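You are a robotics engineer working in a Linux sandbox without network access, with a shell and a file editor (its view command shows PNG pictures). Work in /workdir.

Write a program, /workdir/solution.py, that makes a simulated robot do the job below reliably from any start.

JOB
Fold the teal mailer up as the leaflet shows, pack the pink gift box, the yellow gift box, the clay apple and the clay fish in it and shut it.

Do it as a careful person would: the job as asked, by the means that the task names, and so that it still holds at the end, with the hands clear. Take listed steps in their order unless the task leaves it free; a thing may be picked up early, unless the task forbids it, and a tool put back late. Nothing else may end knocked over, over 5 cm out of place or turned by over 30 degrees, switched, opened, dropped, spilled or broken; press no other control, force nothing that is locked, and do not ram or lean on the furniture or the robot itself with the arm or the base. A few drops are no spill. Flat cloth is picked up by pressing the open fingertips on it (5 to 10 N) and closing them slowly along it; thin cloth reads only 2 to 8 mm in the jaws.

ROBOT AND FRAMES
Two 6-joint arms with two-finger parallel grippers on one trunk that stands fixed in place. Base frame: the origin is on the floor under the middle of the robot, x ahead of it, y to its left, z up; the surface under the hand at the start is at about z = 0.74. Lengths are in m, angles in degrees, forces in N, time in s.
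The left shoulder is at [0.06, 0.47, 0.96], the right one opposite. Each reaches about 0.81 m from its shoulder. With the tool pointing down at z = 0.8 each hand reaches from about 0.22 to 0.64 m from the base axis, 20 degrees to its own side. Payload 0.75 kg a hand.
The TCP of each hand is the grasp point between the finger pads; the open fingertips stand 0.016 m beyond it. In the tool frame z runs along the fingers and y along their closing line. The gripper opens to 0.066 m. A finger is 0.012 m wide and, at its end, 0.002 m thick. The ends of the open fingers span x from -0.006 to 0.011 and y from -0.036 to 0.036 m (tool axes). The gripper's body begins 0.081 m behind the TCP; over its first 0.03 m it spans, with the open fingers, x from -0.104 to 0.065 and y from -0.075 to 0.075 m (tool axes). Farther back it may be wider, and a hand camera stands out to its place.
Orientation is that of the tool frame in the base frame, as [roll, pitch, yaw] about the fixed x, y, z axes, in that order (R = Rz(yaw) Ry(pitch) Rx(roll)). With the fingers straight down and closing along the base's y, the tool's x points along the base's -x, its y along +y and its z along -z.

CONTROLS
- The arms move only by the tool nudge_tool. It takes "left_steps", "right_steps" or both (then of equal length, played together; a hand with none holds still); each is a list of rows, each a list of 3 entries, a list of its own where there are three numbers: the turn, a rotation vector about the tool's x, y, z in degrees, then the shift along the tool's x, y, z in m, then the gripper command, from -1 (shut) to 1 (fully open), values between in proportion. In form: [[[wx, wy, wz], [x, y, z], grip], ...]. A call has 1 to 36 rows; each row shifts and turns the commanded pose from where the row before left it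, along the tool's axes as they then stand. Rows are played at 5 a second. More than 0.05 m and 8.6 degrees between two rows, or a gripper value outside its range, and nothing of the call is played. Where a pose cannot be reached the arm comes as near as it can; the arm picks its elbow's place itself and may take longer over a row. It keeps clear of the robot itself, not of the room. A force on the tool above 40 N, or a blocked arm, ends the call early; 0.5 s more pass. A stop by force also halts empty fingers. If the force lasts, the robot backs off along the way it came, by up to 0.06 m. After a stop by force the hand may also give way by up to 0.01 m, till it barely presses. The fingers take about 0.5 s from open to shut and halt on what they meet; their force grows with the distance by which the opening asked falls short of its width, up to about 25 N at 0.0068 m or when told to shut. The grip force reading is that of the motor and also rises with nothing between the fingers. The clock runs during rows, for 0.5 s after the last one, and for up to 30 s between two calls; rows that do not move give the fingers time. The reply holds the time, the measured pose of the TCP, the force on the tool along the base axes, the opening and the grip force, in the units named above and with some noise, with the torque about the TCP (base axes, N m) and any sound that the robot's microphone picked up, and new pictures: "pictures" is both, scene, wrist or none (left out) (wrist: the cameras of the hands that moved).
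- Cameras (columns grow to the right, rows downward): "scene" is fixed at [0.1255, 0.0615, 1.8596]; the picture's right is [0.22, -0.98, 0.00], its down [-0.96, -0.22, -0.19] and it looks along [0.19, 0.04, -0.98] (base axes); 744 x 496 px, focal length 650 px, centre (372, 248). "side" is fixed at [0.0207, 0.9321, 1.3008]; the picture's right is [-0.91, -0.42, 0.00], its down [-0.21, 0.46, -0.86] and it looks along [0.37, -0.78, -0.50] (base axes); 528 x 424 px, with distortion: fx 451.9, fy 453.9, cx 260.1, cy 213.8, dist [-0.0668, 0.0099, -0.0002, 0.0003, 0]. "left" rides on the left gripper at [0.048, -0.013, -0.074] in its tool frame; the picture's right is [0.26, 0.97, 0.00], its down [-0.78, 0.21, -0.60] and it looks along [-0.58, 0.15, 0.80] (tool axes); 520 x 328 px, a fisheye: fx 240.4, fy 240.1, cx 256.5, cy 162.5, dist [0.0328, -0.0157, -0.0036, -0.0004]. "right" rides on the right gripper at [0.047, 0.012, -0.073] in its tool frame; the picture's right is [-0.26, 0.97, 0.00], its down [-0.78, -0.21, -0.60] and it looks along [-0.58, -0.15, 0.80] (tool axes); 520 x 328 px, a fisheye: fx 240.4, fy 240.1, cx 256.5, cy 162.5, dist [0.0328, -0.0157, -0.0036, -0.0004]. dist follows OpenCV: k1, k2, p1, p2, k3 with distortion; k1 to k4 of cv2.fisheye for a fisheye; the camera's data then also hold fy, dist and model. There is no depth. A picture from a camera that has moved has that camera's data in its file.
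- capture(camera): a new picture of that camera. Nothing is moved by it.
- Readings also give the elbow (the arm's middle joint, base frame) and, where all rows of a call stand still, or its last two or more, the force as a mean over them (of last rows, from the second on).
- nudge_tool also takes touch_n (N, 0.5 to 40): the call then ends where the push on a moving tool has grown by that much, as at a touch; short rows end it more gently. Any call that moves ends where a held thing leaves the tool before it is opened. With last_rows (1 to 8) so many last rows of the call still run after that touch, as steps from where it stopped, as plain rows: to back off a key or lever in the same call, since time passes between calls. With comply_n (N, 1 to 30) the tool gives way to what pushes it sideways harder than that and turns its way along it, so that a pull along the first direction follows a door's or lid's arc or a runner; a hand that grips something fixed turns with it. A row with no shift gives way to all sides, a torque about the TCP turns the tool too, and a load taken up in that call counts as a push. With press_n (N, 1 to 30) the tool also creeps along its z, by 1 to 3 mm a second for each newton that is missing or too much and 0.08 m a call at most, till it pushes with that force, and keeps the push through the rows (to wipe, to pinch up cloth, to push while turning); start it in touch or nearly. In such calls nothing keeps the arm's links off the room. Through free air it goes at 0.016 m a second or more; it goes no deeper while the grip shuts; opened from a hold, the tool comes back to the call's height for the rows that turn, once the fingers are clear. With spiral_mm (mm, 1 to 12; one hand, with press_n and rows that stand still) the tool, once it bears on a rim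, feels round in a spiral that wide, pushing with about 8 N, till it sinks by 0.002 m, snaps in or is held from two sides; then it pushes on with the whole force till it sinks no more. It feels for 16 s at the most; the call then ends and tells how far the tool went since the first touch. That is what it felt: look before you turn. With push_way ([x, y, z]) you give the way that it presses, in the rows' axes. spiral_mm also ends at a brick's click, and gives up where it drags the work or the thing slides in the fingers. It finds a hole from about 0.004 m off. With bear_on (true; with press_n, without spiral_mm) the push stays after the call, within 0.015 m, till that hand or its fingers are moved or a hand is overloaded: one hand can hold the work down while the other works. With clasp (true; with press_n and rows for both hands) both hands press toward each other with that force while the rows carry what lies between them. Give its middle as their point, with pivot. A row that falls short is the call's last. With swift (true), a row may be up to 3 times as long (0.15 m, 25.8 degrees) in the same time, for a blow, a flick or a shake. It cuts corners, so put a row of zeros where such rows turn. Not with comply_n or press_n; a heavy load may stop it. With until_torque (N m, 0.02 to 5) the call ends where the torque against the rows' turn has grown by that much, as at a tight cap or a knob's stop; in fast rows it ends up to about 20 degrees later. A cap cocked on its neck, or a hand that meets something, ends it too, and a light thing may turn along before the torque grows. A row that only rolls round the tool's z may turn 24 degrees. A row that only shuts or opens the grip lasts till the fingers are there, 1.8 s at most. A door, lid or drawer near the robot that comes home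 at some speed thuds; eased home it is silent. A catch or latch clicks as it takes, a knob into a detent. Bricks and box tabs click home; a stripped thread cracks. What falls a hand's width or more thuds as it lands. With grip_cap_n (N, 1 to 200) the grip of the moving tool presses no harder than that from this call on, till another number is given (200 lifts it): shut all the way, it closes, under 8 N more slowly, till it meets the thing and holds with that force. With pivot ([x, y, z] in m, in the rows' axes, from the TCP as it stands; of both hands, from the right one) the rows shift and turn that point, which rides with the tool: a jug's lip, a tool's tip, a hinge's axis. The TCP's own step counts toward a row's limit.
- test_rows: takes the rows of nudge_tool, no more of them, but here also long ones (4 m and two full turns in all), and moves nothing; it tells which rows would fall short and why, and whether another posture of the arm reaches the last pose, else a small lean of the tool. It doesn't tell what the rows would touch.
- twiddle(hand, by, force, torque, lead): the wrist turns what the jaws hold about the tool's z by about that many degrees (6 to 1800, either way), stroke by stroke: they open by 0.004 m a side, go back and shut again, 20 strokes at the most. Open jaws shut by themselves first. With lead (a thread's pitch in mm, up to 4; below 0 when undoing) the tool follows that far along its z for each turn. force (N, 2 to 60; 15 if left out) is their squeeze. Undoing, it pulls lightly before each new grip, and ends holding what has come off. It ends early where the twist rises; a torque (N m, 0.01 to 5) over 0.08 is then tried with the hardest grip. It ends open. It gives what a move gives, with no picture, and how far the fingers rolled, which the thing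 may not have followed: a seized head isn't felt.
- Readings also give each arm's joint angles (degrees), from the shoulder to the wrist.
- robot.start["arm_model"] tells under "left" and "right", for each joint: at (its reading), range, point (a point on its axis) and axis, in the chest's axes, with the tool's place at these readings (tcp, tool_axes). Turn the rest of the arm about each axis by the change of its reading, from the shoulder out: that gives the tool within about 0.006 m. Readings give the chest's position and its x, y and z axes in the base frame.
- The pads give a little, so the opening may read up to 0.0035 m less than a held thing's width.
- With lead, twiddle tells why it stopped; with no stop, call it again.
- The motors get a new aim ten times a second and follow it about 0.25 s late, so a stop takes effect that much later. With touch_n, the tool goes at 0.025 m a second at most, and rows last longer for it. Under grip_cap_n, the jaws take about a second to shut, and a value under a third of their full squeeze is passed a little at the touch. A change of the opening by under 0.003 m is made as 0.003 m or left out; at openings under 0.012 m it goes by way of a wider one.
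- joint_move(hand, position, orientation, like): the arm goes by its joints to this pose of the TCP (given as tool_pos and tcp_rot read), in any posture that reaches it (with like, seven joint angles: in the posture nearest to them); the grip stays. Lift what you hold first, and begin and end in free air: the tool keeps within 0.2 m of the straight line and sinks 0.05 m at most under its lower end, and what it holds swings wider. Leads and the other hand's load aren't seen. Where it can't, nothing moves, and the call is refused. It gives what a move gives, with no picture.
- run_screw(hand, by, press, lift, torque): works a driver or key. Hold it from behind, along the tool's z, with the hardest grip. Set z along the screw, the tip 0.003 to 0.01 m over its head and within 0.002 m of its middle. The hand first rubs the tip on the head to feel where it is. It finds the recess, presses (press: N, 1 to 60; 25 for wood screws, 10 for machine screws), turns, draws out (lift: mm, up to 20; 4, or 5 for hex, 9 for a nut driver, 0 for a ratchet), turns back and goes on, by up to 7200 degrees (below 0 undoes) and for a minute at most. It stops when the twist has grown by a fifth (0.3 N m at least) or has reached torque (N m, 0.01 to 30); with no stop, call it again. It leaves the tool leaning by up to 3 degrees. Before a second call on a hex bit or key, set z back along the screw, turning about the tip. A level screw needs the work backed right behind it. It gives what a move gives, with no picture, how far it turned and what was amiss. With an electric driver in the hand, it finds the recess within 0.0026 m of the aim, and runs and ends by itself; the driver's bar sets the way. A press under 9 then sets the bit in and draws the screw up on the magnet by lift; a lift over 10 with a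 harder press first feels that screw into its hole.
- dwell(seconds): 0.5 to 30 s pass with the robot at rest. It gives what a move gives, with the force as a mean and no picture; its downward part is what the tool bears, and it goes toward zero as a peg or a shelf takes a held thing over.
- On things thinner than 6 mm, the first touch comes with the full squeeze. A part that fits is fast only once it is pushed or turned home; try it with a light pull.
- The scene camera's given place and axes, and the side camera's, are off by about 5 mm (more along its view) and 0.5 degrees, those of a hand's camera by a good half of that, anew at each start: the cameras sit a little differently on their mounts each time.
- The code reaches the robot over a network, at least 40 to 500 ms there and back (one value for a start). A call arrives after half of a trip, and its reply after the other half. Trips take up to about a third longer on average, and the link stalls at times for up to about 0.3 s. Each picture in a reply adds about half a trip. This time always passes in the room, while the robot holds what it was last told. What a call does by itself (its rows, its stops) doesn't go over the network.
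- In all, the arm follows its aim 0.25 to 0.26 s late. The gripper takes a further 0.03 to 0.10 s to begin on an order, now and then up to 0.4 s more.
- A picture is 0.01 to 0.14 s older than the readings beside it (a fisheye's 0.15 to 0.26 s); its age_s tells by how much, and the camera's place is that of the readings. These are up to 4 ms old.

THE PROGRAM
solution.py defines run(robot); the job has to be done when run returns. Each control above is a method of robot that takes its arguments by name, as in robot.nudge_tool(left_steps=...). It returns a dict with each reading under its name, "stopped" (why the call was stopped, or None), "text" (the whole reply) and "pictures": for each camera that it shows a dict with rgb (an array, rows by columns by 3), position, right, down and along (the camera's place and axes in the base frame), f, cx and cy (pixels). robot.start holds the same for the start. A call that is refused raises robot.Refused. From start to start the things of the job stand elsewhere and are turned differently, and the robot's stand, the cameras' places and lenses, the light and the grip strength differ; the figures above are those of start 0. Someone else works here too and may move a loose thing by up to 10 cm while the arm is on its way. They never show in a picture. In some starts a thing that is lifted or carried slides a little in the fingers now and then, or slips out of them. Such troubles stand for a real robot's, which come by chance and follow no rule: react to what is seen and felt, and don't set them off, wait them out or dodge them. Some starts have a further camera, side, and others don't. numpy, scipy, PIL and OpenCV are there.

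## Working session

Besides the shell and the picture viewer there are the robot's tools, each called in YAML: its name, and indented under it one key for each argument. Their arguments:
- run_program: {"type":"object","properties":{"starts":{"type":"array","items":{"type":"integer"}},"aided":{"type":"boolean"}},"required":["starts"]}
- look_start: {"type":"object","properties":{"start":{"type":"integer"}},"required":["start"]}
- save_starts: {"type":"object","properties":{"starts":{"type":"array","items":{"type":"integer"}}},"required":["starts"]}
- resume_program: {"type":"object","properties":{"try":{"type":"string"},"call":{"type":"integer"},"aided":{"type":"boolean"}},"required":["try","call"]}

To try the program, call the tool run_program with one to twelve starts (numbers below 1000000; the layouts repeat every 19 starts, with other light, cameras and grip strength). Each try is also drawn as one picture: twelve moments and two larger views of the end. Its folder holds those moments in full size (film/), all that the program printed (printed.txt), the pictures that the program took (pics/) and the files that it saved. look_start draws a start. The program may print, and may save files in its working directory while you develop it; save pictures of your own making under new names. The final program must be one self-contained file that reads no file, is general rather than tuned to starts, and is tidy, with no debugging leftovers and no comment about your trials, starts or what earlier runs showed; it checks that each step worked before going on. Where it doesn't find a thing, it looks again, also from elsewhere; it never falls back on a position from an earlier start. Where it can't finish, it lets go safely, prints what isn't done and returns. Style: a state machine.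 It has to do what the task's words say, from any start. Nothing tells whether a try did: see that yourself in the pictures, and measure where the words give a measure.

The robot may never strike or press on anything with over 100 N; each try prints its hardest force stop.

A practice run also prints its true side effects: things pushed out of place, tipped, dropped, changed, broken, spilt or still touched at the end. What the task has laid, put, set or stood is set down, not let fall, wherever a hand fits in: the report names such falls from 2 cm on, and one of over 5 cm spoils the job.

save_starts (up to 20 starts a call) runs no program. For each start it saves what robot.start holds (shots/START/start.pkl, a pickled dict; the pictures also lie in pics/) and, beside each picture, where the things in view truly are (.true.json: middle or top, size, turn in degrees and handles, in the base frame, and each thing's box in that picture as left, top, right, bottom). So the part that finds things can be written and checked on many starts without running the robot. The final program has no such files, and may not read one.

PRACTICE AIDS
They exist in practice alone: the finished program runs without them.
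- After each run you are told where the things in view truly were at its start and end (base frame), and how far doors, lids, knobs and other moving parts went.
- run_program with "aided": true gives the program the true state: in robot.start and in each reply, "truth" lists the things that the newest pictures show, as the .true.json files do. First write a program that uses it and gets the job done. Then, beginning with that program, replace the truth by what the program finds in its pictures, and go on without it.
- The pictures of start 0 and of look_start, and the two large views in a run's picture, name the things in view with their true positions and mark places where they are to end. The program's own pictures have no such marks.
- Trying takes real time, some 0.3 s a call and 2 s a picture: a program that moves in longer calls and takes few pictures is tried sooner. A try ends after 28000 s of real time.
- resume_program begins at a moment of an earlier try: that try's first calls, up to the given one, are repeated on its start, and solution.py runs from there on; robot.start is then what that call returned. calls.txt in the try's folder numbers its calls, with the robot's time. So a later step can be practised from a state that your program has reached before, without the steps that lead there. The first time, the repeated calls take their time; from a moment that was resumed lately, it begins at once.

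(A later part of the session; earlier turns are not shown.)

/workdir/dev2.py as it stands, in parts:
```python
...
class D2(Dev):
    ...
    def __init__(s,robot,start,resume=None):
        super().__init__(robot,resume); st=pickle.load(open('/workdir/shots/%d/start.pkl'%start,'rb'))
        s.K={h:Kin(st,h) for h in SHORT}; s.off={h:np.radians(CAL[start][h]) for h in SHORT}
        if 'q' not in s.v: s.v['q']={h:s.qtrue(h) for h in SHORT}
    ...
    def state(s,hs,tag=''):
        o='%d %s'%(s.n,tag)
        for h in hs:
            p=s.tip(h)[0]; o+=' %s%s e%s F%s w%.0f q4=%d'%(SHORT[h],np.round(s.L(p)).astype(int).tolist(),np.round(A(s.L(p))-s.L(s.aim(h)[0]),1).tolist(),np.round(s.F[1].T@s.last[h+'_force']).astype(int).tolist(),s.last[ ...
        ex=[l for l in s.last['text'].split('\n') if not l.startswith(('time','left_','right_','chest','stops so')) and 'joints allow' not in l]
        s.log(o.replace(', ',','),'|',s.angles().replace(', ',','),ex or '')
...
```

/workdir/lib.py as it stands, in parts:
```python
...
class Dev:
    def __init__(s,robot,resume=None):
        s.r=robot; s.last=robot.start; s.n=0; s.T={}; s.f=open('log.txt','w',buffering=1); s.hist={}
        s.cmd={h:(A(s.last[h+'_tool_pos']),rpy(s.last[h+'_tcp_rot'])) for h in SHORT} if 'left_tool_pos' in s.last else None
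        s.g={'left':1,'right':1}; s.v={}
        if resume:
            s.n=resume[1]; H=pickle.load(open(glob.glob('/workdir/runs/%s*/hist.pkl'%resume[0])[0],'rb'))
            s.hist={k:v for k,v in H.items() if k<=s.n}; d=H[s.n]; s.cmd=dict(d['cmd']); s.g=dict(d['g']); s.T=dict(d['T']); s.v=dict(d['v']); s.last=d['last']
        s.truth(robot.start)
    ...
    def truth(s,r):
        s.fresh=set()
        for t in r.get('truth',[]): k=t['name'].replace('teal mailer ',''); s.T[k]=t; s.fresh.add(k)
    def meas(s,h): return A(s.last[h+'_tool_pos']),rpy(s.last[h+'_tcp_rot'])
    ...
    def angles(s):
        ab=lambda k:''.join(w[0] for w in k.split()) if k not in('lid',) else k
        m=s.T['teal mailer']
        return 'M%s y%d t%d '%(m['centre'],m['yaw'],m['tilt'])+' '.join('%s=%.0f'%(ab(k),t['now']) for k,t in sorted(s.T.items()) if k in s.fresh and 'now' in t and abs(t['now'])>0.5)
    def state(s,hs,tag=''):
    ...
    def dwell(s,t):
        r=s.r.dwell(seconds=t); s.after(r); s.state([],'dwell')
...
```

View /workdir/view/a.png

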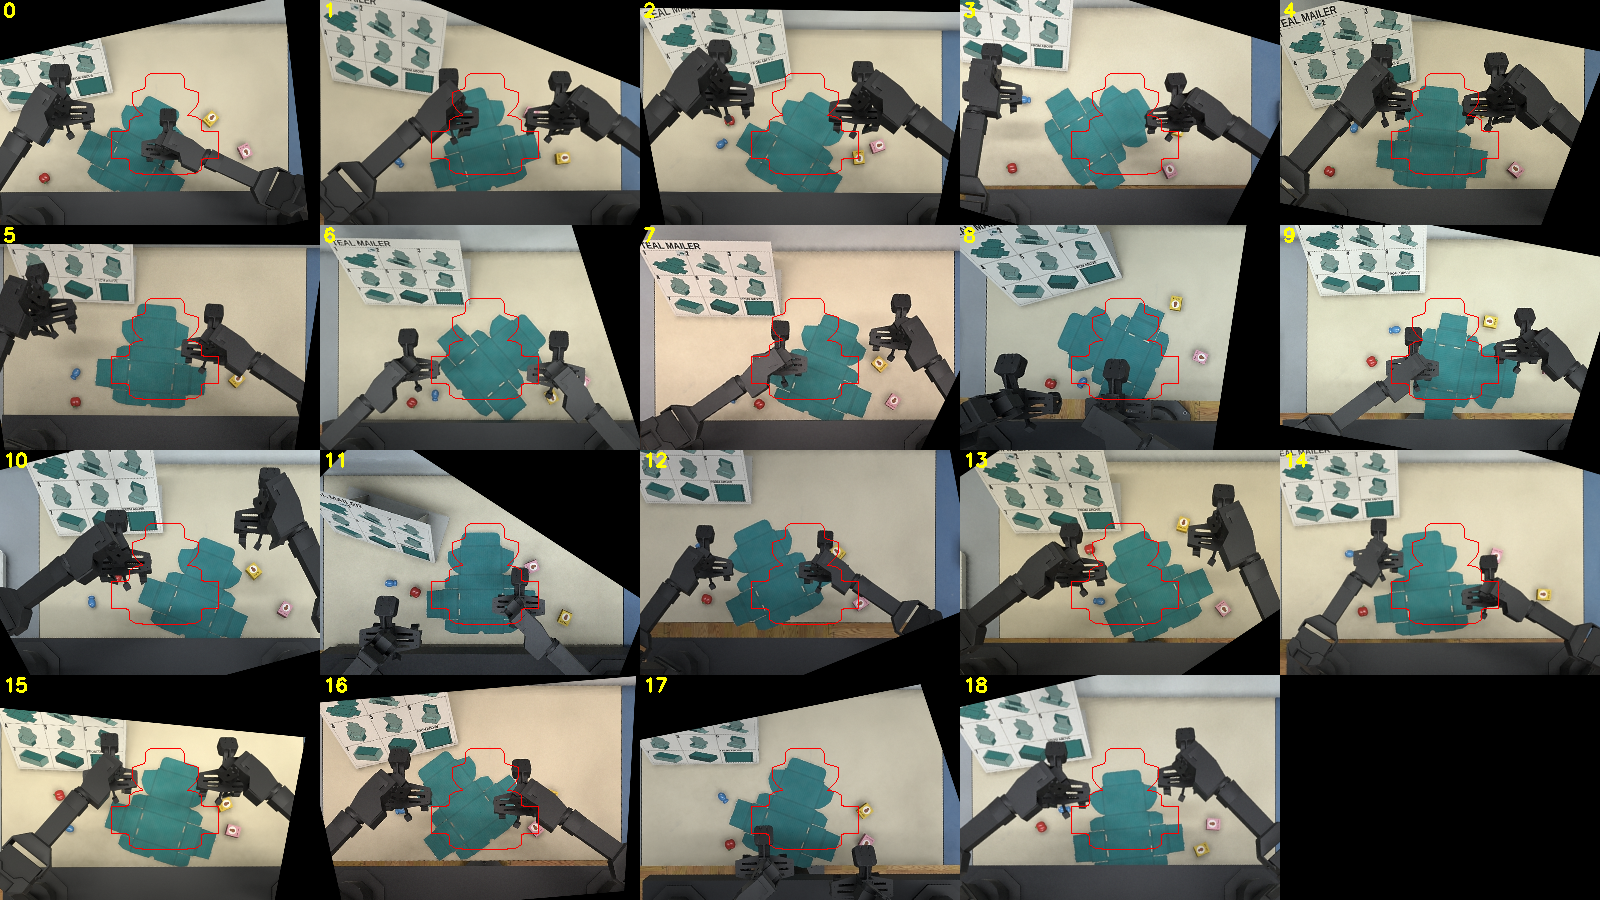

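```bash
mkdir -p /workdir/src; cd /workdir; cat > src/a_geometry.py <<'E'
"""Folds the teal mailer, packs four things into it and shuts it.

Lengths are in mm, angles in degrees unless said otherwise, forces in N. The mailer's frame lies on the
table under the middle of its base: u runs along the long side to the right, v toward the lid, z up.
"""
from collections import namedtuple

import cv2
import numpy as np
from scipy.ndimage import map_coordinates
from scipy.optimize import least_squares
from scipy.spatial.transform import Rotation

TABLE = 740.0
UP = np.array([0.0, 0.0, 1.0])


class Trouble(Exception):
    """A step did not work and cannot be put right."""


# ---------------------------------------------------------------- geometry

def vec(*values):
    return np.array(values, float)


def unit(v):
    return np.asarray(v, float) / np.linalg.norm(v)


def cosd(angle):
    return np.cos(np.radians(angle))


def sind(angle):
    return np.sin(np.radians(angle))


def wrap(angle, period=360.0):
    return (angle + period / 2) % period - period / 2


def heading(angle):
    return vec(cosd(angle), sind(angle), 0)


def bearing(v):
    return float(np.degrees(np.arctan2(v[1], v[0])))


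def turn(rotation_vector):
    """The matrix of a rotation vector given in degrees."""
    return cv2.Rodrigues(np.radians(np.asarray(rotation_vector, float)))[0]


def turn_vector(matrix):
    return Rotation.from_matrix(matrix).as_rotvec(degrees=True)


def about_y(angle):
    return turn([0, angle, 0])


def about_z(angle):
    return turn([0, 0, angle])


class Frame:
    """A rigid placement: calling it takes local points to the outer frame."""

    def __init__(self, origin=(0, 0, 0), axes=np.eye(3)):
        self.origin, self.axes = np.array(origin, float), np.array(axes, float)

    @classmethod
    def on_table(cls, x, y, yaw):
        return cls((x, y, TABLE), about_z(yaw))

    @property
    def yaw(self):
        return bearing(self.axes[:, 0])

    def __call__(self, points):
        return np.asarray(points, float) @ self.axes.T + self.origin

    def local(self, points):
        return (np.asarray(points, float) - self.origin) @ self.axes

    def __matmul__(self, inner):
        return Frame(self(inner.origin), self.axes @ inner.axes)

    def inverse(self):
        return Frame(self.local([0, 0, 0]), self.axes.T)


# ---------------------------------------------------------------- the mailer

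BOARD = 3.0
WALL_HINGE, LID_HINGE, TUCK_HINGE = 59.0, 118.2, 233.2
EAR_HINGE, WING_HINGE = 90.0, 82.0
OUTER_HINGE, TOP_HINGE, INNER_HINGE, INNER_END = 93.2, 152.2, 159.1, 215.7
EAR_END = 144.0
SIDES = {1: "right", -1: "left"}
ENDS = {-1: "front", 1: "back"}

Panel = namedtuple("Panel", "parent hinge outward outline")


def mailer_panels():
    """The panels of the flat blank, parents first: each turns up about a line through `hinge`."""
    def both_ways(half):
        return half + [(-u, v) for u, v in reversed(half)]

    def panel(parent, hinge, outward, outline, su=1, sv=1):
        flip = vec(su, sv, 1)
        points = np.array([(u, v, BOARD / 2) for u, v in outline]) * flip
        if cv2.contourArea(points[:, :2].astype(np.float32), oriented=True) < 0:
            points = points[::-1]
        return Panel(parent, vec(*hinge, BOARD / 2) * flip, vec(*outward, 0) * flip, points)

    panels = {"base": panel(None, (0, 0), (0, 0), both_ways([(OUTER_HINGE, -WALL_HINGE), (OUTER_HINGE, WALL_HINGE)]))}
    for end, name in ENDS.items():
        top = 117.5 if end < 0 else LID_HINGE
        panels[name] = panel("base", (0, WALL_HINGE), (0, 1), both_ways([(90, WALL_HINGE), (90, top)]), sv=end)
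    panels["lid"] = panel("back", (0, LID_HINGE), (0, 1), both_ways([(82.5, LID_HINGE), (82.5, TUCK_HINGE)]))
    panels["tuck"] = panel("lid", (0, TUCK_HINGE), (0, 1),
                           both_ways([(77, TUCK_HINGE), (77, 266), (75, 275), (67, 283.5), (57, 285.8)]))
    for s, side in SIDES.items():
        for end, name in ENDS.items():
            panels[f"{side} {name} ear"] = panel(name, (EAR_HINGE, 0), (1, 0), [
                (90, 62), (EAR_END, 64), (EAR_END, 99.5), (120, 113.5), (90, 116)], s, end)
        panels[f"{side} outer"] = panel("base", (OUTER_HINGE, 0), (1, 0), [
            (OUTER_HINGE, -60), (TOP_HINGE, -60), (TOP_HINGE, 60), (OUTER_HINGE, 60)], s)
        panels[f"{side} top"] = panel(f"{side} outer", (TOP_HINGE, 0), (1, 0), [
            (TOP_HINGE, -56), (INNER_HINGE, -56), (INNER_HINGE, 56), (TOP_HINGE, 56)], s)
        panels[f"{side} inner"] = panel(f"{side} top", (INNER_HINGE, 0), (1, 0), [
            (INNER_HINGE, -56), (INNER_END, -53), (INNER_END, 53), (INNER_HINGE, 56)], s)
        panels[f"{side} wing"] = panel("lid", (WING_HINGE, 0), (1, 0), [
            (82, 121), (102, 129.7), (114, 140.6), (124, 155.4), (132, 169.6), (132, 208.6), (82, 225.7)], s)
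    return panels


PANELS = mailer_panels()


def panel_frames(folds):
    """For each panel, the placement that takes its flat coordinates to the mailer's frame."""
    frames = {"base": Frame()}
    for name, panel in PANELS.items():
        if panel.parent:
            axes = turn(np.cross(panel.outward, UP) * folds.get(name, 0.0))
            frames[name] = frames[panel.parent] @ Frame(panel.hinge - axes @ panel.hinge, axes)
    return frames
E
cat > src/b_motion.py <<'E'
# ---------------------------------------------------------------- arms

TIP = vec(2.5, 0, 16)                    # the middle of the fingertips, from the TCP
FULL_OPENING = 66.0
OPEN, SHUT = 1.0, -1.0
JOINTS = [0, 1, 3, 4, 5, 6]              # the readings that belong to real joints
PLAY = vec(0.07, 0.8, 0.33, 0.35, 0.35, 0.22)       # how far friction holds a joint behind its aim
SAG = vec(0, 0.3, 0.05, 0, 0.12, 0.1)               # how far a joint rests from its aim
STIFFNESS = vec(300, 220, 300, 20, 110, 10) * 1000  # N mm per radian

Way = namedtuple("Way", "tip axes grip push", defaults=(None, None, None, None))
Way.__doc__ = "A pose of the fingertips, a grip and the force to press with; None keeps what was."


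def opening(width):
    return 2 * width / FULL_OPENING - 1


def tool(camera_side, lean=0.0, toward=0.0):
    """Tool axes: fingers down, the big camera block toward `camera_side`, then leaned to point `toward`."""
    x = -heading(camera_side)
    return turn(np.cross(heading(toward), UP) * lean) @ np.column_stack([x, np.cross(-UP, x), -UP])


class Arm:
    """One arm: its kinematics, what its readings are off by, and what it was last told."""

    def __init__(self, side, start):
        self.side, self.name = side, SIDES[side]
        model = start["arm_model"][self.name]
        points = np.array(model["point"])[JOINTS] * 1000 + np.array(start["chest position"]) * 1000
        self.shoulder = points[1].round(0)
        self.upper_arm, self.forearm, self.hand = vec(60, 0, 300), 300.0, 200.0
        self.range = np.array(model["range"], float)[JOINTS]
        self.offsets = np.zeros(6)
        self.grip, self.push = OPEN, np.zeros(3)
        self.read(start)
        self.resume()

    def chain(self, q):
        """The TCP's frame, and a point on and the direction of each joint's axis."""
        s = self.side
        waist = about_z(s * q[0])
        upper = waist @ about_y(q[1])
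        fore = upper @ about_y(q[2])
        rolled = fore @ about_z(s * q[3])
        axes = rolled @ about_y(q[4]) @ about_z(s * q[5])
        elbow = self.shoulder + upper @ self.upper_arm
        wrist = elbow + fore[:, 2] * self.forearm
        points = np.array([self.shoulder, self.shoulder, elbow, wrist, wrist, wrist])
        lines = np.array([s * UP, waist[:, 1], waist[:, 1], s * fore[:, 2], rolled[:, 1], s * axes[:, 2]])
        return Frame(wrist + axes[:, 2] * self.hand, axes), points, lines

    def tip_at(self, q):
        return self.chain(q)[0] @ Frame(TIP)

    def solve(self, tcp, near):
        """The joint angles nearest to `near` that give this TCP frame, ranges aside; None if it is too far."""
        reach = tcp.origin - tcp.axes[:, 2] * self.hand - self.shoulder
        span, upper = np.linalg.norm(reach), np.linalg.norm(self.upper_arm)
        if span >= upper + self.forearm:
            return None
        slope = bearing([reach[2], np.hypot(*reach[:2])])
        bends = [np.degrees(np.arccos((a * a + span * span - b * b) / (2 * a * span)))
                 for a, b in ((upper, self.forearm), (self.forearm, upper))]
        q1 = slope - bends[0] - bearing(self.upper_arm[::-2])
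        q2 = slope + bends[1] - q1
        w = (about_z(bearing(reach)) @ about_y(q1 + q2)).T @ tcp.axes
        roll, spin = self.side * bearing(w[:, 2]), self.side * bearing([-w[2, 0], w[2, 1]])
        pitch = np.degrees(np.arccos(np.clip(w[2, 2], -1, 1)))
        options = [vec(self.side * bearing(reach), q1, q2, wrap(roll + k), sign * pitch, wrap(spin + k))
                   for k, sign in ((0, 1), (180, -1))]
        return min(options, key=lambda q: np.abs(q - near)[3:5].sum())

    def joints_for(self, tip, axes, near):
        """The true joint angles for a pose of the fingertips; None if the arm cannot take it."""
        q = self.solve(Frame(tip - axes @ TIP, axes), near)
        if q is None or np.any(np.abs(q - self.offsets - self.range.mean(1)) > np.ptp(self.range, axis=1) / 2 - 1.5):
            return None
        return q

    def read(self, reply):
        axes = Rotation.from_euler("xyz", reply[self.name + "_tcp_rot"], degrees=True).as_matrix()
        self.reading = Frame(np.array(reply[self.name + "_tool_pos"]) * 1000, axes)
        self.joints = np.array(reply[self.name + "_joint angles"])[JOINTS]
        if abs(self.joints[4]) > 10:
            finer = self.solve(self.reading, self.joints)
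            if finer is not None and np.abs(finer - self.joints).max() < 1:
                self.joints = finer
        self.force = np.array(reply[self.name + "_force"])
        self.width = reply[self.name + "_grip_width"] * 1000

    def resume(self):
        """Carries on from where the arm stands, as the robot does after a stop."""
        self.command, self.aim, self.push = self.reading, self.joints + self.offsets, np.zeros(3)

    @property
    def pose(self):
        """Where the fingertips truly are."""
        return self.tip_at(self.joints + self.offsets)

    @property
    def goal(self):
        """Where the fingertips are meant to be."""
        return self.tip_at(self.aim)

    def command_for(self, q, moving, push):
        """The TCP frame to ask for so that the soft joints come to `q` and the tips press with `push`."""
        tcp, points, lines = self.chain(q)
        give = np.degrees(np.cross(lines, tcp(TIP) - points) @ push / STIFFNESS)
        asked = np.clip(q - self.offsets - SAG + PLAY * moving + give, self.range[:, 0] + 0.2, self.range[:, 1] - 0.2)
        return self.chain(asked)[0]


class Hands:
    """Moves both arms along fingertip paths and takes the pictures."""

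    def __init__(self, robot):
        self.robot = robot
        self.arms = {side: Arm(side, robot.start) for side in SIDES}
        self.reply = robot.start

    def take(self, reply):
        self.reply = reply
        for arm in self.arms.values():
            arm.read(reply)

    def trace(self, frame, ways, step=30.0, swing=7.0, by_joints=False):
        """Rows of (joint angles, grip, push) for each side, the ways of both sides played together."""
        rows = {side: [(self.arms[side].aim, self.arms[side].grip, self.arms[side].push)] for side in ways}
        for i in range(max(map(len, ways.values()))):
            legs, count = {}, 1
            for side, path in ways.items():
                arm, way = self.arms[side], path[i] if i < len(path) else Way()
                q, grip, push = rows[side][-1]
                start = arm.tip_at(q)
                end = Frame(start.origin if way.tip is None else frame(way.tip),
                            start.axes if way.axes is None else frame.axes @ way.axes)
                twist = turn_vector(start.axes.T @ end.axes)
                last = arm.joints_for(end.origin, end.axes, vec(0, 0, 0, 0, 90, 0) if by_joints else q)
                if last is None:
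                    raise Trouble(f"the {arm.name} hand cannot reach {end.origin.round()}")
                angle = np.abs(last - q)[3:].sum() if by_joints else np.linalg.norm(twist)
                count = max(count, int(np.ceil(max(np.linalg.norm(end.origin - start.origin) / step, angle / swing))))
                legs[side] = (q, last, start, end, twist, grip, grip if way.grip is None else way.grip,
                              push, push if way.push is None else frame.axes @ way.push)
            for side, (q, last, start, end, twist, grip0, grip1, push0, push1) in legs.items():
                for t in np.arange(1, count + 1) / count:
                    tip = start.origin + (end.origin - start.origin) * t
                    arm = self.arms[side]
                    now = q + (last - q) * t if by_joints else \
                        arm.joints_for(tip, start.axes @ turn(twist * t), rows[side][-1][0])
                    if now is None or np.abs(now - rows[side][-1][0]).max() > 60:
                        raise Trouble(f"the {arm.name} hand cannot pass {tip.round()}")
                    rows[side].append((now, grip0 + (grip1 - grip0) * t, push0 + (push1 - push0) * t))
        return rows

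    def move(self, frame, ways, step=30.0, swing=7.0, by_joints=False, **options):
        """Plays paths given in `frame` as {side: [Way, ...]}; returns whether they ran to their end."""
        rows = self.trace(frame, ways, step, swing, by_joints)
        commands = {}
        for side, path in rows.items():
            arm, moving = self.arms[side], np.zeros(6)
            commands[side] = []
            for (before, _, _), (q, grip, push) in zip(path, path[1:] + path[-1:]):
                moving = np.clip(moving + (q - before) / 0.15, -1, 1)
                commands[side].append((arm.command_for(q, moving, push), grip))
            commands[side].append((arm.command_for(q, 0, push), grip))
            arm.aim, arm.grip, arm.push = path[-1]
        return self.play(commands, **options)

    def play(self, commands, **options):
        """Sends TCP frames as rows, split where a row would be too long and into calls of 36 rows."""
        steps = {side: [] for side in commands}
        at = {side: self.arms[side].command for side in commands}
        for targets in zip(*commands.values()):
            legs = {side: (at[side], frame, turn_vector(at[side].axes.T @ frame.axes), grip)
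                    for side, (frame, grip) in zip(commands, targets)}
            parts = 1 + int(max(max(np.linalg.norm(b.origin - a.origin) / 48, np.linalg.norm(twist) / 8.3)
                                for a, b, twist, _ in legs.values()))
            for side, (a, b, twist, grip) in legs.items():
                for k in range(parts):
                    shift = (b.origin - a.origin) @ a.axes @ turn(twist * k / parts) / parts / 1000
                    steps[side].append([(twist / parts).tolist(), shift.tolist(), float(grip)])
                at[side] = b
        for first in range(0, len(next(iter(steps.values()))), 36):
            rows = {SIDES[side] + "_steps": path[first:first + 36] for side, path in steps.items()}
            self.take(self.robot.nudge_tool(**rows, **options))
            if self.reply["stopped"] or "out of reach" in self.reply["text"]:
                for side in commands:
                    self.arms[side].resume()
                return False
        for side in commands:
            self.arms[side].command = at[side]
        return True

    def wait(self, seconds):
        self.take(self.robot.dwell(seconds=seconds))
E
cat > dev.py <<'E'
"""dev harness: loads src/*.py into one namespace, logs, keeps state for resume, reads truth"""
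import glob,pickle,json,os,copy,sys
for _f in sorted(glob.glob('/workdir/src/*.py')): exec(compile(open(_f).read(),_f,'exec'))
A=np.array
CAL={5:{1:[.7,.42,-.12,-1.87,-.49,4.99],-1:[-2.34,-.83,.86,6.52,.29,5.32]},14:{1:[.07,.43,-.49,-1.85,2.13,-1.78],-1:[.76,-.36,.29,-.91,-1.2,-.97]}}
def pname(n):
    n=n.replace('teal mailer ','')
    for a,b in((' wall top',' top'),(' wall',''),('lid wing','wing'),(' flap','')): n=n.replace(a,b)
    return n
def ab(k): return {'base':'B','front':'F','back':'K','lid':'L','tuck':'T'}.get(k) or ''.join(w[0] for w in k.split())
class Spy:
    """wraps the robot: counts calls, keeps the truth"""
    def __init__(s,robot,n=0,T=None):
        s.r=robot; s.n=n; s.T=T or {}; s.start=robot.start; s.Refused=getattr(robot,'Refused',Exception); s.see(robot.start)
    def see(s,r):
        if r.get('truth'): s.fresh=set()
        for t in r.get('truth',[]): k=pname(t['name']); s.T[k]=t; s.fresh.add(k)
    fresh=set()
    def __getattr__(s,k):
        f=getattr(s.r,k)
        def g(**a):
            r=f(**a); s.n+=1; s.see(r); return r
        return g
    def folds(s): return {k:t['now'] for k,t in s.T.items() if 'now' in t}
    def frame(s):
        m=s.T['teal mailer']; return Frame.on_table(m['centre'][0]*1e3,m['centre'][1]*1e3,m['yaw'])
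def hand_parts(w):
    box=lambda x,y,z:A([[a,b,c] for a in x for b in y for c in z],float); P={}
    for s in(1,-1):
        y=w/2
        P['fin%+d'%s]=np.vstack([box((-3.5,8.5),(s*y,s*(y+2)),(16,)),box((-23,28),(s*y,s*(y+25)),(-50,-60))])
        P['root%+d'%s]=box((-18,20),(s*(y+2),s*(y+22)),(-60,-81))
    P['rail']=box((-32,22),(-75,75),(-81,-90)); P['rail2']=box((-32,-10),(-75,75),(-90,-111)); P['body']=box((-30,25),(-25,25),(-90,-135))
    P['d405']=box((-21,21),(-21,21),(-23,0))@about_y(25).T+[-82.5,0,-104]; P['mount']=box((-70,-30),(-15,15),(-110,-130))
    P['fish']=box((36,65),(-25,25),(-68,-95)); P['wrist']=box((-28,28),(-32,32),(-135,-215))
    return {k:p-TIP for k,p in P.items()}
from scipy.spatial import ConvexHull
def _grid(P,ds=3.):
    o=P.outline; lo,hi=o.min(0),o.max(0); g=np.stack(np.meshgrid(np.arange(lo[0],hi[0],ds*2),np.arange(lo[1],hi[1],ds*2)),-1).reshape(-1,2)
    g=g[[cv2.pointPolygonTest(o[:,:2].astype(np.float32),tuple(map(float,p)),False)>=0 for p in g]]
    e=np.vstack([a+(b-a)*np.linspace(0,1,int(np.linalg.norm(b-a)/ds)+2)[:,None] for a,b in zip(o,np.roll(o,1,0))])
    return np.vstack([np.c_[g,np.full(len(g),1.5)],e])
GRID={k:_grid(P) for k,P in PANELS.items()}
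_H={}
def hulls(w):
    w=round(w)
    if w not in _H:
        o={}
        for k,p in hand_parts(w).items():
            h=ConvexHull(p); E={tuple(sorted((s[i],s[j]))) for s in h.simplices for i,j in((0,1),(1,2),(0,2))}
            o[k]=(h.equations,np.vstack([p[a]+(p[b]-p[a])*np.linspace(0,1,9)[:,None] for a,b in E]))
        _H[w]=o
    return _H[w]
def clear(pose,w,folds,other=None,lim=8,table=True):
    """clearances under lim of a hand (tip frame in the mailer frame) to panels, table, other hand"""
    F=panel_frames(folds); out={}
    for k,(eq,pts) in hulls(w).items():
        if table: out[k,'table']=pose(pts)[:,2].min()
        for n in PANELS: out[k,ab(n)]=(pose.local(F[n](GRID[n]))@eq[:,:3].T+eq[:,3]).max(1).min()-1.5
        if other:
            for n,(_,p2) in hulls(other[1]).items(): out[k,'O'+n]=(pose.local(other[0](p2))@eq[:,:3].T+eq[:,3]).max(1).min()
    return ' '.join('%s/%s:%.0f'%(a,b,d) for (a,b),d in sorted(out.items(),key=lambda x:x[1]) if d<lim)
class D(Hands):
    def __init__(s,robot,start,resume=None):
        st=pickle.load(open('/workdir/shots/%d/start.pkl'%(start%19),'rb')); s.hist={}; s.v={}
        s.f=open('log.txt','w',buffering=1)
        if resume:
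            H=pickle.load(open(glob.glob('/workdir/runs/%s*/hist.pkl'%resume[0])[0],'rb')); d=H[resume[1]]
            s.hist={k:v for k,v in H.items() if k<=resume[1]}; s.robot=Spy(robot,resume[1],dict(d['T'])); s.arms={}; s.v=dict(d['v'])
            for k,a in d['arms'].items():
                s.arms[k]=Arm.__new__(Arm); s.arms[k].__dict__.update({n:(Frame(*v) if isinstance(v,tuple) else v) for n,v in a.items()})
        else:
            super().__init__(Spy(robot))
            for k,a in s.arms.items(): a.offsets=A(CAL[start][k]); a.resume()
        s.F=s.robot.frame()
    def log(s,*a): print(*a,file=s.f)
    def save(s):
        s.hist[s.robot.n]=dict(T=dict(s.robot.T),v=dict(s.v),arms={k:{n:((v.origin,v.axes) if isinstance(v,Frame) else v) for n,v in a.__dict__.items()} for k,a in s.arms.items()})
        pickle.dump(s.hist,open('hist.pkl','wb'))
    def angles(s):
        m=s.robot.T['teal mailer']; T=s.robot.T
        return 'M%s y%d t%d '%(np.round(A(m['centre'])*1e3).astype(int).tolist(),m['yaw'],m['tilt'])+' '.join('%s=%.0f'%(ab(k),t['now']) for k,t in sorted(T.items()) if k in s.robot.fresh and abs(t.get('now',0))>0.7)
    def mv(s,tag,ways,cap=None,**kw):
        ok=s.move(s.F,ways,**kw); s.save(); o='%d %s'%(s.robot.n,tag)
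        for k in ways:
            a=s.arms[k]; p=s.F.local(a.pose.origin)
            o+=' %s%s e%s F%s w%.0f'%('R' if k>0 else 'L',p.round().astype(int).tolist(),(p-s.F.local(a.goal.origin)).round().astype(int).tolist(),(a.force@s.F.axes).round().astype(int).tolist(),a.width)
        ex=[l for l in s.reply['text'].split('\n') if not l.startswith(('time','left_','right_','chest','stops so')) and 'joints allow' not in l]
        if cap: s.cap(*cap.split()); o+=' | '+s.angles()
        s.log(o.replace(', ',','),ex or '','' if ok else 'STOPPED')
        return ok
    def cap(s,*cams):
        fr=set()
        for c in cams: s.robot.capture(camera=c); fr|=s.robot.fresh; s.save()
        s.robot.fresh=fr
    def hold(s,t): s.wait(t); s.save()
    def fold(s,k): return s.robot.T[k]['now']
def trailing(axes,toward,width=66):
    y=axes[:,1]; return y*np.sign(y@heading(toward))*width/2
E
python3 - <<'E'
from dev import *
for i in(0,14):
  st=pickle.load(open('shots/%d/start.pkl'%i,'rb'))
  for s in(1,-1):
    a=Arm(s,st); f=a.chain(a.joints)[0]; print(a.shoulder,(f.origin-a.reading.origin).round(2),turn_vector(f.axes.T@a.reading.axes).round(2),(a.joints-A(st[a.name+'_joint angles'])[JOINTS]).round(2))
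print(tool(0).round(2),tool(90,30,0).round(2))
E
```

```text
[  60. -470.  960.] [-0. -0. -0.] [ 0. -0. -0.] [-0.02 -0.07  0.09  0.01  0.09  0.07]
[ 60. 470. 960.] [-0.  0.  0.] [ 0. -0.  0.] [ 0.01 -0.03  0.08 -0.06  0.01  0.01]
[  60. -470.  960.] [0. 0. 0.] [-0.  0. -0.] [ 0.02 -0.15  0.1  -0.02 -0.   -0.  ]
[ 60. 470. 960.] [0. 0. 0.] [ 0.  0. -0.] [-0.01 -0.13  0.07 -0.   -0.1   0.08]
[[-1.  0.  0.]
 [ 0.  1.  0.]
 [ 0.  0. -1.]] [[-0.   -0.87  0.5 ]
 [-1.    0.    0.  ]
 [-0.   -0.5  -0.87]]
```

```bash
cd /workdir
cat > solution.py <<'E'
import sys; sys.path.insert(0,'/workdir')
from dev import *
def run(robot):
    d=D(robot,14); V=vec
    R={s:tool(90,25,90+90*s) for s in SIDES}
    d.mv('over',{s:[Way(V(s*125,0,120),R[s],SHUT)] for s in SIDES},by_joints=True)
    d.mv('dn',{s:[Way(V(s*125,0,15)),Way(V(s*125,0,3),push=V(0,0,-4))] for s in SIDES},step=15)
    F0=d.F; d.F=Frame.on_table(370,0,-90)
    d.mv('drag',{s:[Way(V(s*125,0,3),R[s])] for s in SIDES},step=10,cap='scene')
    d.mv('up',{s:[Way(V(s*125,0,60),push=V(0,0,0))] for s in SIDES},cap='scene')
    d.F=d.robot.frame()
    RH=tool(90,25,-20); RR=tool(180,8,90); f=lambda v,z:V(20,v,z)+trailing(RR,90)
    d.mv('a',{-1:[Way(V(10,45,60),RH,SHUT)],1:[Way(f(-128,100),RR,OPEN)]},by_joints=True)
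    d.log(clear(d.F.inverse()@d.arms[1].goal,66,{},(Frame(V(10,45,3),RH),0)))
    d.mv('dn',{-1:[Way(V(10,45,15)),Way(V(10,45,3),push=V(0,0,-14))],1:[Way(f(-128,15)),Way(f(-128,0),push=V(0,0,-3))]},step=15)
    d.mv('in',{1:[Way(f(-118,0)),Way(push=V(0,8,-3))]},step=3,cap='right')
    for z in(1,3,5,7,10,14,18,24):
        d.mv('up%d'%z,{1:[Way(f(-59-np.sqrt(59**2-z*z),z),push=V(0,8,0))]},step=3,cap='right'); d.log('     edge z',round(59*sind(d.fold('front')),1))
        if z>4 and d.fold('front')<1.5: break
E
```

```text
(no output)
```

run_program:
  starts: [14]
  aided: true

```text
start 14: the program ran to its end; ended at 30 s after 18 calls; force stops 0; side effects: mailer is still touched; picture: runs/020_start14/film.png
truly, at the start (base frame, m): teal mailer middle [0.339, 0.064, 0.741], turned -83.0 degrees; pink gift box middle [0.525, -0.199, 0.749], turned 72.0 degrees; teal mailer inside top [0.343, 0.064, 0.743], turned -83.0 degrees; yellow gift box middle [0.371, -0.387, 0.749], turned -4.0 degrees; clay apple middle [0.308, 0.327, 0.749], turned -77.0 degrees; clay fish middle [0.536, 0.374, 0.75], turned 1.0 degrees; teal mailer left back ear middle [0.413, 0.189, 0.741], turned to 0.0 degrees (shut 90.0, open 0.0); teal mailer left inner wall middle [0.318, 0.251, 0.741], turned to 0.0 degrees (shut 90.0, open 0.0); teal mailer left wall top middle [0.321, 0.219, 0.741], turned to 0.0 degrees (shut 90.0, open 0.0); teal mailer left outer wall middle [0.325, 0.186, 0.741], turned to -0.0 degrees (shut 90.0, open 0.0); teal mailer left lid wing middle [0.503, 0.187, 0.741], turned to 0.0 degrees (shut 90.0, open 0.0); teal mailer right front ear middle [0.266, -0.062, 0.741], turned to -0.0 degrees (shut 90.0, open 0.0); teal mailer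 right outer wall middle [0.353, -0.059, 0.741], turned to -0.0 degrees (shut 90.0, open 0.0); teal mailer right wall top middle [0.357, -0.091, 0.741], turned to 0.0 degrees (shut 90.0, open 0.0); teal mailer back wall middle [0.427, 0.074, 0.741], turned to -0.0 degrees (shut 90.0, open 0.0); teal mailer right inner wall middle [0.36, -0.123, 0.741], turned to 0.0 degrees (shut 90.0, open 0.0)
truly, at the end (base frame, m): teal mailer middle [0.374, 0.007, 0.741], turned -90.0 degrees; pink gift box middle [0.525, -0.199, 0.749], turned 72.0 degrees; teal mailer inside top [0.378, 0.007, 0.743], turned -90.0 degrees; yellow gift box middle [0.371, -0.387, 0.749], turned -4.0 degrees; clay apple middle [0.308, 0.327, 0.749], turned -77.0 degrees; clay fish middle [0.536, 0.374, 0.75], turned 1.0 degrees; teal mailer front wall middle [0.285, 0.006, 0.742], turned to 1.1 degrees (shut 90.0, open 0.0); teal mailer back wall middle [0.462, 0.008, 0.742], turned to 0.0 degrees (shut 90.0, open 0.0); teal mailer right front ear middle [0.287, -0.11, 0.742], turned to 0.0 degrees (shut 90.0, open 0.0); teal mailer left back ear middle [0.46, 0.124, 0.742], turned to 0.1 degrees (shut 90.0, open 0.0); teal mailer right back ear middle [0.462, -0.108, 0.742], turned to 0.0 degrees (shut 90.0, open 0.0); teal mailer lid middle [0.549, 0.009, 0.742], turned to -0.0 degrees (shut 90.0, open 0.0); teal mailer right outer wall middle [0.375, -0.116, 0.742], turned to 0.0 degrees (shut 90.0, open 0.0); teal mailer left outer wall middle [0.373, 0.13, 0.742], turned to 0.0 degrees (shut 90.0, open 0.0); teal mailer left front ear middle [0.285, 0.122, 0.742], turned to 0.0 degrees (shut 90.0, open 0.0); teal mailer right wall top middle [0.375, -0.149, 0.742], turned to 0.1 degrees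 (shut 90.0, open 0.0)
truly, parts that move: teal mailer left back ear turns from 90 (shut) to 0 (open) degrees: 0 at the start, 0 to 0.1 on the way, 0.1 at the end; teal mailer left inner wall turns from 90 (shut) to 0 (open) degrees: 0 at the start, 0 to 0 on the way, 0 at the end; teal mailer left wall top turns from 90 (shut) to 0 (open) degrees: 0 at the start, 0 to 0.1 on the way, 0.1 at the end; teal mailer left outer wall turns from 90 (shut) to 0 (open) degrees: -0 at the start, -0 to -0 on the way, 0 at the end; teal mailer left lid wing turns from 90 (shut) to 0 (open) degrees: 0 at the start, 0 to 0 on the way, 0 at the end; teal mailer right front ear turns from 90 (shut) to 0 (open) degrees: -0 at the start, -0 to -0 on the way, 0 at the end; teal mailer right outer wall turns from 90 (shut) to 0 (open) degrees: -0 at the start, -0 to 0.1 on the way, 0 at the end; teal mailer right wall top turns from 90 (shut) to 0 (open) degrees: 0 at the start, 0 to 0.1 on the way, 0.1 at the end
```

```bash
cd /workdir; ./lg "" 190
```

```text
/workdir/runs/020_start14
1 over R[124,1,122] e[-1,1,2] F[-4,5,0] w0 L[-124,3,124] e[1,3,4] F[2,1,0] w0  
2 dn R[126,1,3] e[1,1,0] F[0,0,3] w0 L[-125,4,4] e[0,4,1] F[0,0,1] w0  
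3 drag R[121,-1,3] e[-4,-1,0] F[-2,0,2] w0 L[-129,2,4] e[-4,2,1] F[-4,-3,6] w0 | M[369,8,741] y-89 t0   
5 up R[124,0,60] e[-1,0,0] F[1,-1,-2] w0 L[-127,1,60] e[-2,1,0] F[-1,-1,-2] w0 | M[369,8,742] y-89 t0   
7 a L[7,46,60] e[-3,1,0] F[-4,-3,0] w0 R[20,-95,105] e[0,0,1] F[8,-3,0] w66  

8 dn L[6,47,4] e[-4,2,1] F[-10,-11,23] w0 R[21,-95,4] e[1,1,-1] F[7,-4,2] w66  
9 in R[18,-85,5] e[-2,0,0] F[-2,-4,4] w66 | M[372,7,741] y-90 t0   
11 up1 R[19,-84,5] e[-1,1,0] F[0,-4,-2] w66 | M[373,7,742] y-89 t0   
     edge z 0.3
13 up3 R[19,-84,7] e[-1,1,-1] F[1,-5,-3] w66 | M[373,7,742] y-89 t0 F=2  
     edge z 1.8
15 up5 R[18,-83,9] e[-2,2,-1] F[-7,-2,-3] w66 | M[373,7,742] y-90 t0 F=3  
     edge z 3.4
17 up7 R[25,-67,12] e[5,18,0] F[-4,1,-2] w66 | M[374,7,741] y-90 t0 F=1  
     edge z 1.1
```

```bash
cd /workdir; cat > solution.py <<'E'
import sys; sys.path.insert(0,'/workdir')
from dev import *
V=vec; Z=V(0,0,0)
def run(robot):
    d=D(robot,14,('020',6))
    RH=tool(0,25,0); R=tool(90,8,180)
    d.mv('a',{-1:[Way(V(-10,-55,60),RH,OPEN)],1:[Way(V(120,-82,80),R,OPEN)]},by_joints=True)
    for e in(-1,1):
        nm='right %s ear'%ENDS[e]; f=lambda u,z:V(u,82*e,z)+trailing(R,180)
        d.mv('dn',{-1:[Way(V(-10,60*e,40)),Way(V(-10,60*e,15)),Way(V(-10,60*e,5),push=V(0,0,-12))],1:[Way(f(154,40)),Way(f(154,15)),Way(f(154,0),push=V(0,0,-3))]},step=20)
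        d.mv('in',{1:[Way(f(144,0)),Way(push=V(-5,0,-3))]+[Way(f(90+54*cosd(a),54*sind(a)),push=V(-5,0,0)) for a in(2,10,20,30,38)]},step=3,cap='right')
        d.mv('off',{1:[Way(f(140,30),push=Z),Way(f(160,30)),Way(f(160,60))],-1:[Way(),Way(),Way(V(-10,60*e,40),push=Z)]},step=10,cap='right'); d.F=d.robot.frame()
    RH=tool(90); R=tool(90,50,180); f=lambda u,v,z:V(u,v,z)+trailing(R,180)
    d.mv('a',{-1:[Way(V(-25,8,60),RH,OPEN)],1:[Way(f(160,-100,40),R,OPEN)]},by_joints=True)
    d.mv('dn',{-1:[Way(V(-25,8,15)),Way(V(-25,8,3),push=V(0,0,-14))],1:[Way(f(160,-100,15)),Way(f(155,-100,2),push=V(0,0,-1))]},step=20)
    d.mv('in',{1:[Way(f(115,-100,2))]},step=5,cap='right')
    d.mv('in',{1:[Way(f(96,-100,2))]},step=4,cap='right')
    arc=lambda a,u,r=41:f(u,-59-r*cosd(a),2+r*sind(a))
    for a,u in((8,94),(16,90),(25,85),(40,82),(55,82)):
        d.mv('arc%d'%a,{1:[Way(arc(a,u),push=Z)]},step=3,cap='right')
    d.cap('side')
E
```

```text
(no output)
```

resume_program:
  try: "020_start14"
  call: 6
  aided: true

```text
start 14: the program ran to its end; ended at 68 s after 28 calls; force stops 0; side effects: mailer is still touched; mailer right front ear is still touched; picture: runs/021_start14/film.png
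truly, at the start (base frame, m): teal mailer middle [0.339, 0.064, 0.741], turned -83.0 degrees; pink gift box middle [0.525, -0.199, 0.749], turned 72.0 degrees; teal mailer inside top [0.343, 0.064, 0.743], turned -83.0 degrees; yellow gift box middle [0.371, -0.387, 0.749], turned -4.0 degrees; clay apple middle [0.308, 0.327, 0.749], turned -77.0 degrees; clay fish middle [0.536, 0.374, 0.75], turned 1.0 degrees; teal mailer left back ear middle [0.413, 0.189, 0.741], turned to 0.0 degrees (shut 90.0, open 0.0); teal mailer left inner wall middle [0.318, 0.251, 0.741], turned to 0.0 degrees (shut 90.0, open 0.0); teal mailer left wall top middle [0.321, 0.219, 0.741], turned to 0.0 degrees (shut 90.0, open 0.0); teal mailer left outer wall middle [0.325, 0.186, 0.741], turned to -0.0 degrees (shut 90.0, open 0.0); teal mailer left lid wing middle [0.503, 0.187, 0.741], turned to 0.0 degrees (shut 90.0, open 0.0); teal mailer right front ear middle [0.266, -0.062, 0.741], turned to -0.0 degrees (shut 90.0, open 0.0); teal mailer right outer wall middle [0.353, -0.059, 0.741], turned to -0.0 degrees (shut 90.0, open 0.0); teal mailer right wall top middle [0.357, -0.091, 0.741], turned to 0.0 degrees (shut 90.0, open 0.0); teal mailer back wall middle [0.427, 0.074, 0.741], turned to -0.0 degrees (shut 90.0, open 0.0); teal mailer right inner wall middle [0.36, -0.123, 0.741], turned to 0.0 degrees (shut 90.0, open 0.0)
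truly, at the end (base frame, m): teal mailer middle [0.371, 0.01, 0.741], turned -90.0 degrees; pink gift box middle [0.525, -0.199, 0.749], turned 72.0 degrees; teal mailer inside top [0.375, 0.01, 0.743], turned -90.0 degrees; yellow gift box middle [0.371, -0.387, 0.749], turned -4.0 degrees; clay apple middle [0.308, 0.327, 0.749], turned -77.0 degrees; clay fish middle [0.536, 0.374, 0.75], turned 1.0 degrees; teal mailer right front ear middle [0.285, -0.073, 0.767], turned to 106.3 degrees (shut 90.0, open 0.0); teal mailer back wall middle [0.46, 0.01, 0.742], turned to 0.0 degrees (shut 90.0, open 0.0); teal mailer left outer wall middle [0.371, 0.133, 0.742], turned to 0.0 degrees (shut 90.0, open 0.0); teal mailer front wall middle [0.283, 0.01, 0.742], turned to 0.4 degrees (shut 90.0, open 0.0); teal mailer right outer wall middle [0.372, -0.113, 0.742], turned to 0.0 degrees (shut 90.0, open 0.0); teal mailer left back ear middle [0.458, 0.126, 0.742], turned to 0.1 degrees (shut 90.0, open 0.0); teal mailer left wall top middle [0.371, 0.166, 0.742], turned to 0.1 degrees (shut 90.0, open 0.0); teal mailer left front ear middle [0.284, 0.126, 0.742], turned to 0.0 degrees (shut 90.0, open 0.0); teal mailer right wall top middle [0.372, -0.146, 0.742], turned to 0.1 degrees (shut 90.0, open 0.0); teal mailer right inner wall middle [0.372, -0.178, 0.742], turned to -0.0 degrees (shut 90.0, open 0.0)
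truly, parts that move: teal mailer left back ear turns from 90 (shut) to 0 (open) degrees: 0 at the start, 0 to 0.1 on the way, 0.1 at the end; teal mailer left inner wall turns from 90 (shut) to 0 (open) degrees: 0 at the start, 0 to 0 on the way, 0 at the end; teal mailer left wall top turns from 90 (shut) to 0 (open) degrees: 0 at the start, 0 to 0.1 on the way, 0.1 at the end; teal mailer left outer wall turns from 90 (shut) to 0 (open) degrees: -0 at the start, -0 to -0 on the way, 0 at the end; teal mailer left lid wing turns from 90 (shut) to 0 (open) degrees: 0 at the start, 0 to 0 on the way, 0 at the end; teal mailer right front ear turns from 90 (shut) to 0 (open) degrees: -0 at the start, -0 to 106.3 on the way, 106.3 at the end; teal mailer right outer wall turns from 90 (shut) to 0 (open) degrees: -0 at the start, -0 to -0 on the way, 0 at the end; teal mailer right wall top turns from 90 (shut) to 0 (open) degrees: 0 at the start, 0 to 0.1 on the way, 0.1 at the end
```

```bash
cd /workdir; ./lg "" 190; ./pv right 4 0.75 "" 1
```

```text
/workdir/runs/021_start14
7 a L[-12,-54,59] e[-2,1,-1] F[-2,-2,-1] w66 R[120,-81,81] e[0,1,1] F[1,-1,-1] w66  
8 dn L[-14,-58,6] e[-4,2,1] F[-7,-4,18] w66 R[121,-82,5] e[-1,0,0] F[1,-1,0] w66  
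9 in R[98,-84,38] e[-2,-2,1] F[5,-2,-3] w66 | M[370,7,741] y-89 t0 rfe=2  
11 off R[127,-82,66] e[0,0,1] F[1,-1,-1] w66 L[-13,-59,37] e[-3,1,-3] F[2,0,-1] w66 | M[369,9,742] y-89 t0 rfe=2  
13 dn L[-12,61,6] e[-2,1,1] F[-5,-4,20] w66 R[121,80,4] e[0,-2,-1] F[1,-2,9] w66  
14 in R[104,85,40] e[4,3,2] F[6,-1,4] w66 | M[370,8,741] y-89 t0 rbe=40  
16 off R[128,81,62] e[1,-1,-2] F[-3,5,-1] w66 L[-12,59,37] e[-2,-1,-3] F[-3,-3,0] w66 | M[369,10,742] y-89 t0 rbe=17  
18 a L[-27,10,58] e[-2,2,-2] F[-3,-2,-2] w66 R[137,-97,69] e[-1,3,4] F[-1,1,0] w66  
19 dn L[-27,10,4] e[-2,2,1] F[-10,-7,20] w64 R[134,-101,27] e[0,-1,-1] F[3,-2,-2] w66  
20 in R[93,-98,28] e[0,2,1] F[1,1,-2] w66 | M[370,9,741] y-89 t0 rfe=25  
22 in R[76,-98,27] e[1,2,0] F[0,1,-2] w66 | M[370,9,741] y-89 t0 F=1 rfe=34  
24 arc8 R[76,-98,30] e[3,1,-3] F[3,-2,-4] w66 | M[370,9,741] y-89 t0 F=4 rfe=39  
26 arc16 R[75,-97,34] e[6,1,-5] F[3,-2,-6] w66 | M[370,9,741] y-89 t0 F=8 rfe=43  
28 arc25 R[73,-97,34] e[9,0,-10] F[6,-2,-8] w66 | M[371,10,742] y-89 t0 F=10 rfe=45  
30 arc40 R[62,-89,55] e[1,2,1] F[3,-2,0] w66 | M[371,10,741] y-90 t0 rfe=105  
32 arc55 R[60,-80,64] e[-1,2,3] F[0,1,0] w66 | M[371,10,741] y-90 t0 rfe=106  
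```

View /workdir/view/right.png

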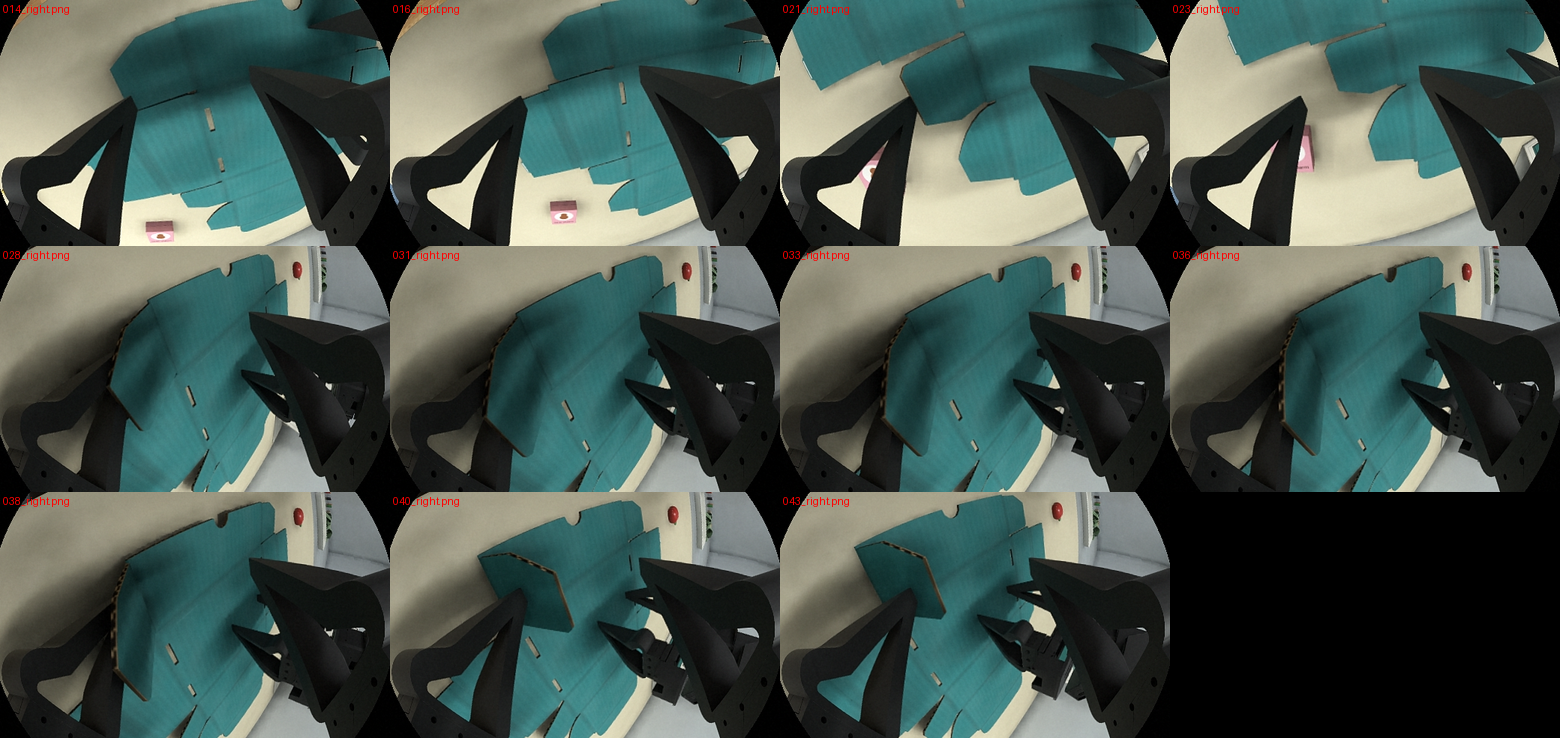

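```bash
cd /workdir; cat > solution.py <<'E'
import sys; sys.path.insert(0,'/workdir')
from dev import *
V=vec; Z=V(0,0,0)
def run(robot):
    d=D(robot,14,('021',23))
    R=tool(90,45,180); f=lambda u,v,z:V(u,v,z)+trailing(R,180)
    for e in(-1,1):
        if e>0:
            d.mv('go',{1:[Way(f(165,100,70),R,OPEN),Way(f(160,100,15)),Way(f(155,100,2),push=V(0,0,-1))]},step=20)
            d.mv('in',{1:[Way(f(97,100,2))]},step=5,cap='right')
        p=V(95,100*e,6.5)
        d.mv('shut',{1:[Way(f(97,100*e,4),R,push=Z),Way(p,R,SHUT),Way(),Way()]},step=5,cap='right')
        H=V(0,59*e,1.5); T=lambda a:turn([a*e,0,0])
        for a in((12,25,38) if e<0 else(12,25,40,55)):
            d.mv('arc%d'%a,{1:[Way(H+T(a)@(p-H),T(a)@R,push=T(a)@V(0,0,5))]},step=3,swing=3,cap='right')
        d.cap('side')
        b=a-12; q=H+T(b)@(p-H); Q=T(b)@R
        d.mv('back',{1:[Way(q,Q,push=Z),Way(grip=opening(14)),Way(),Way(q-Q[:,2]*70)]},step=8,swing=4,cap='right')
E
```

```text
(no output)
```

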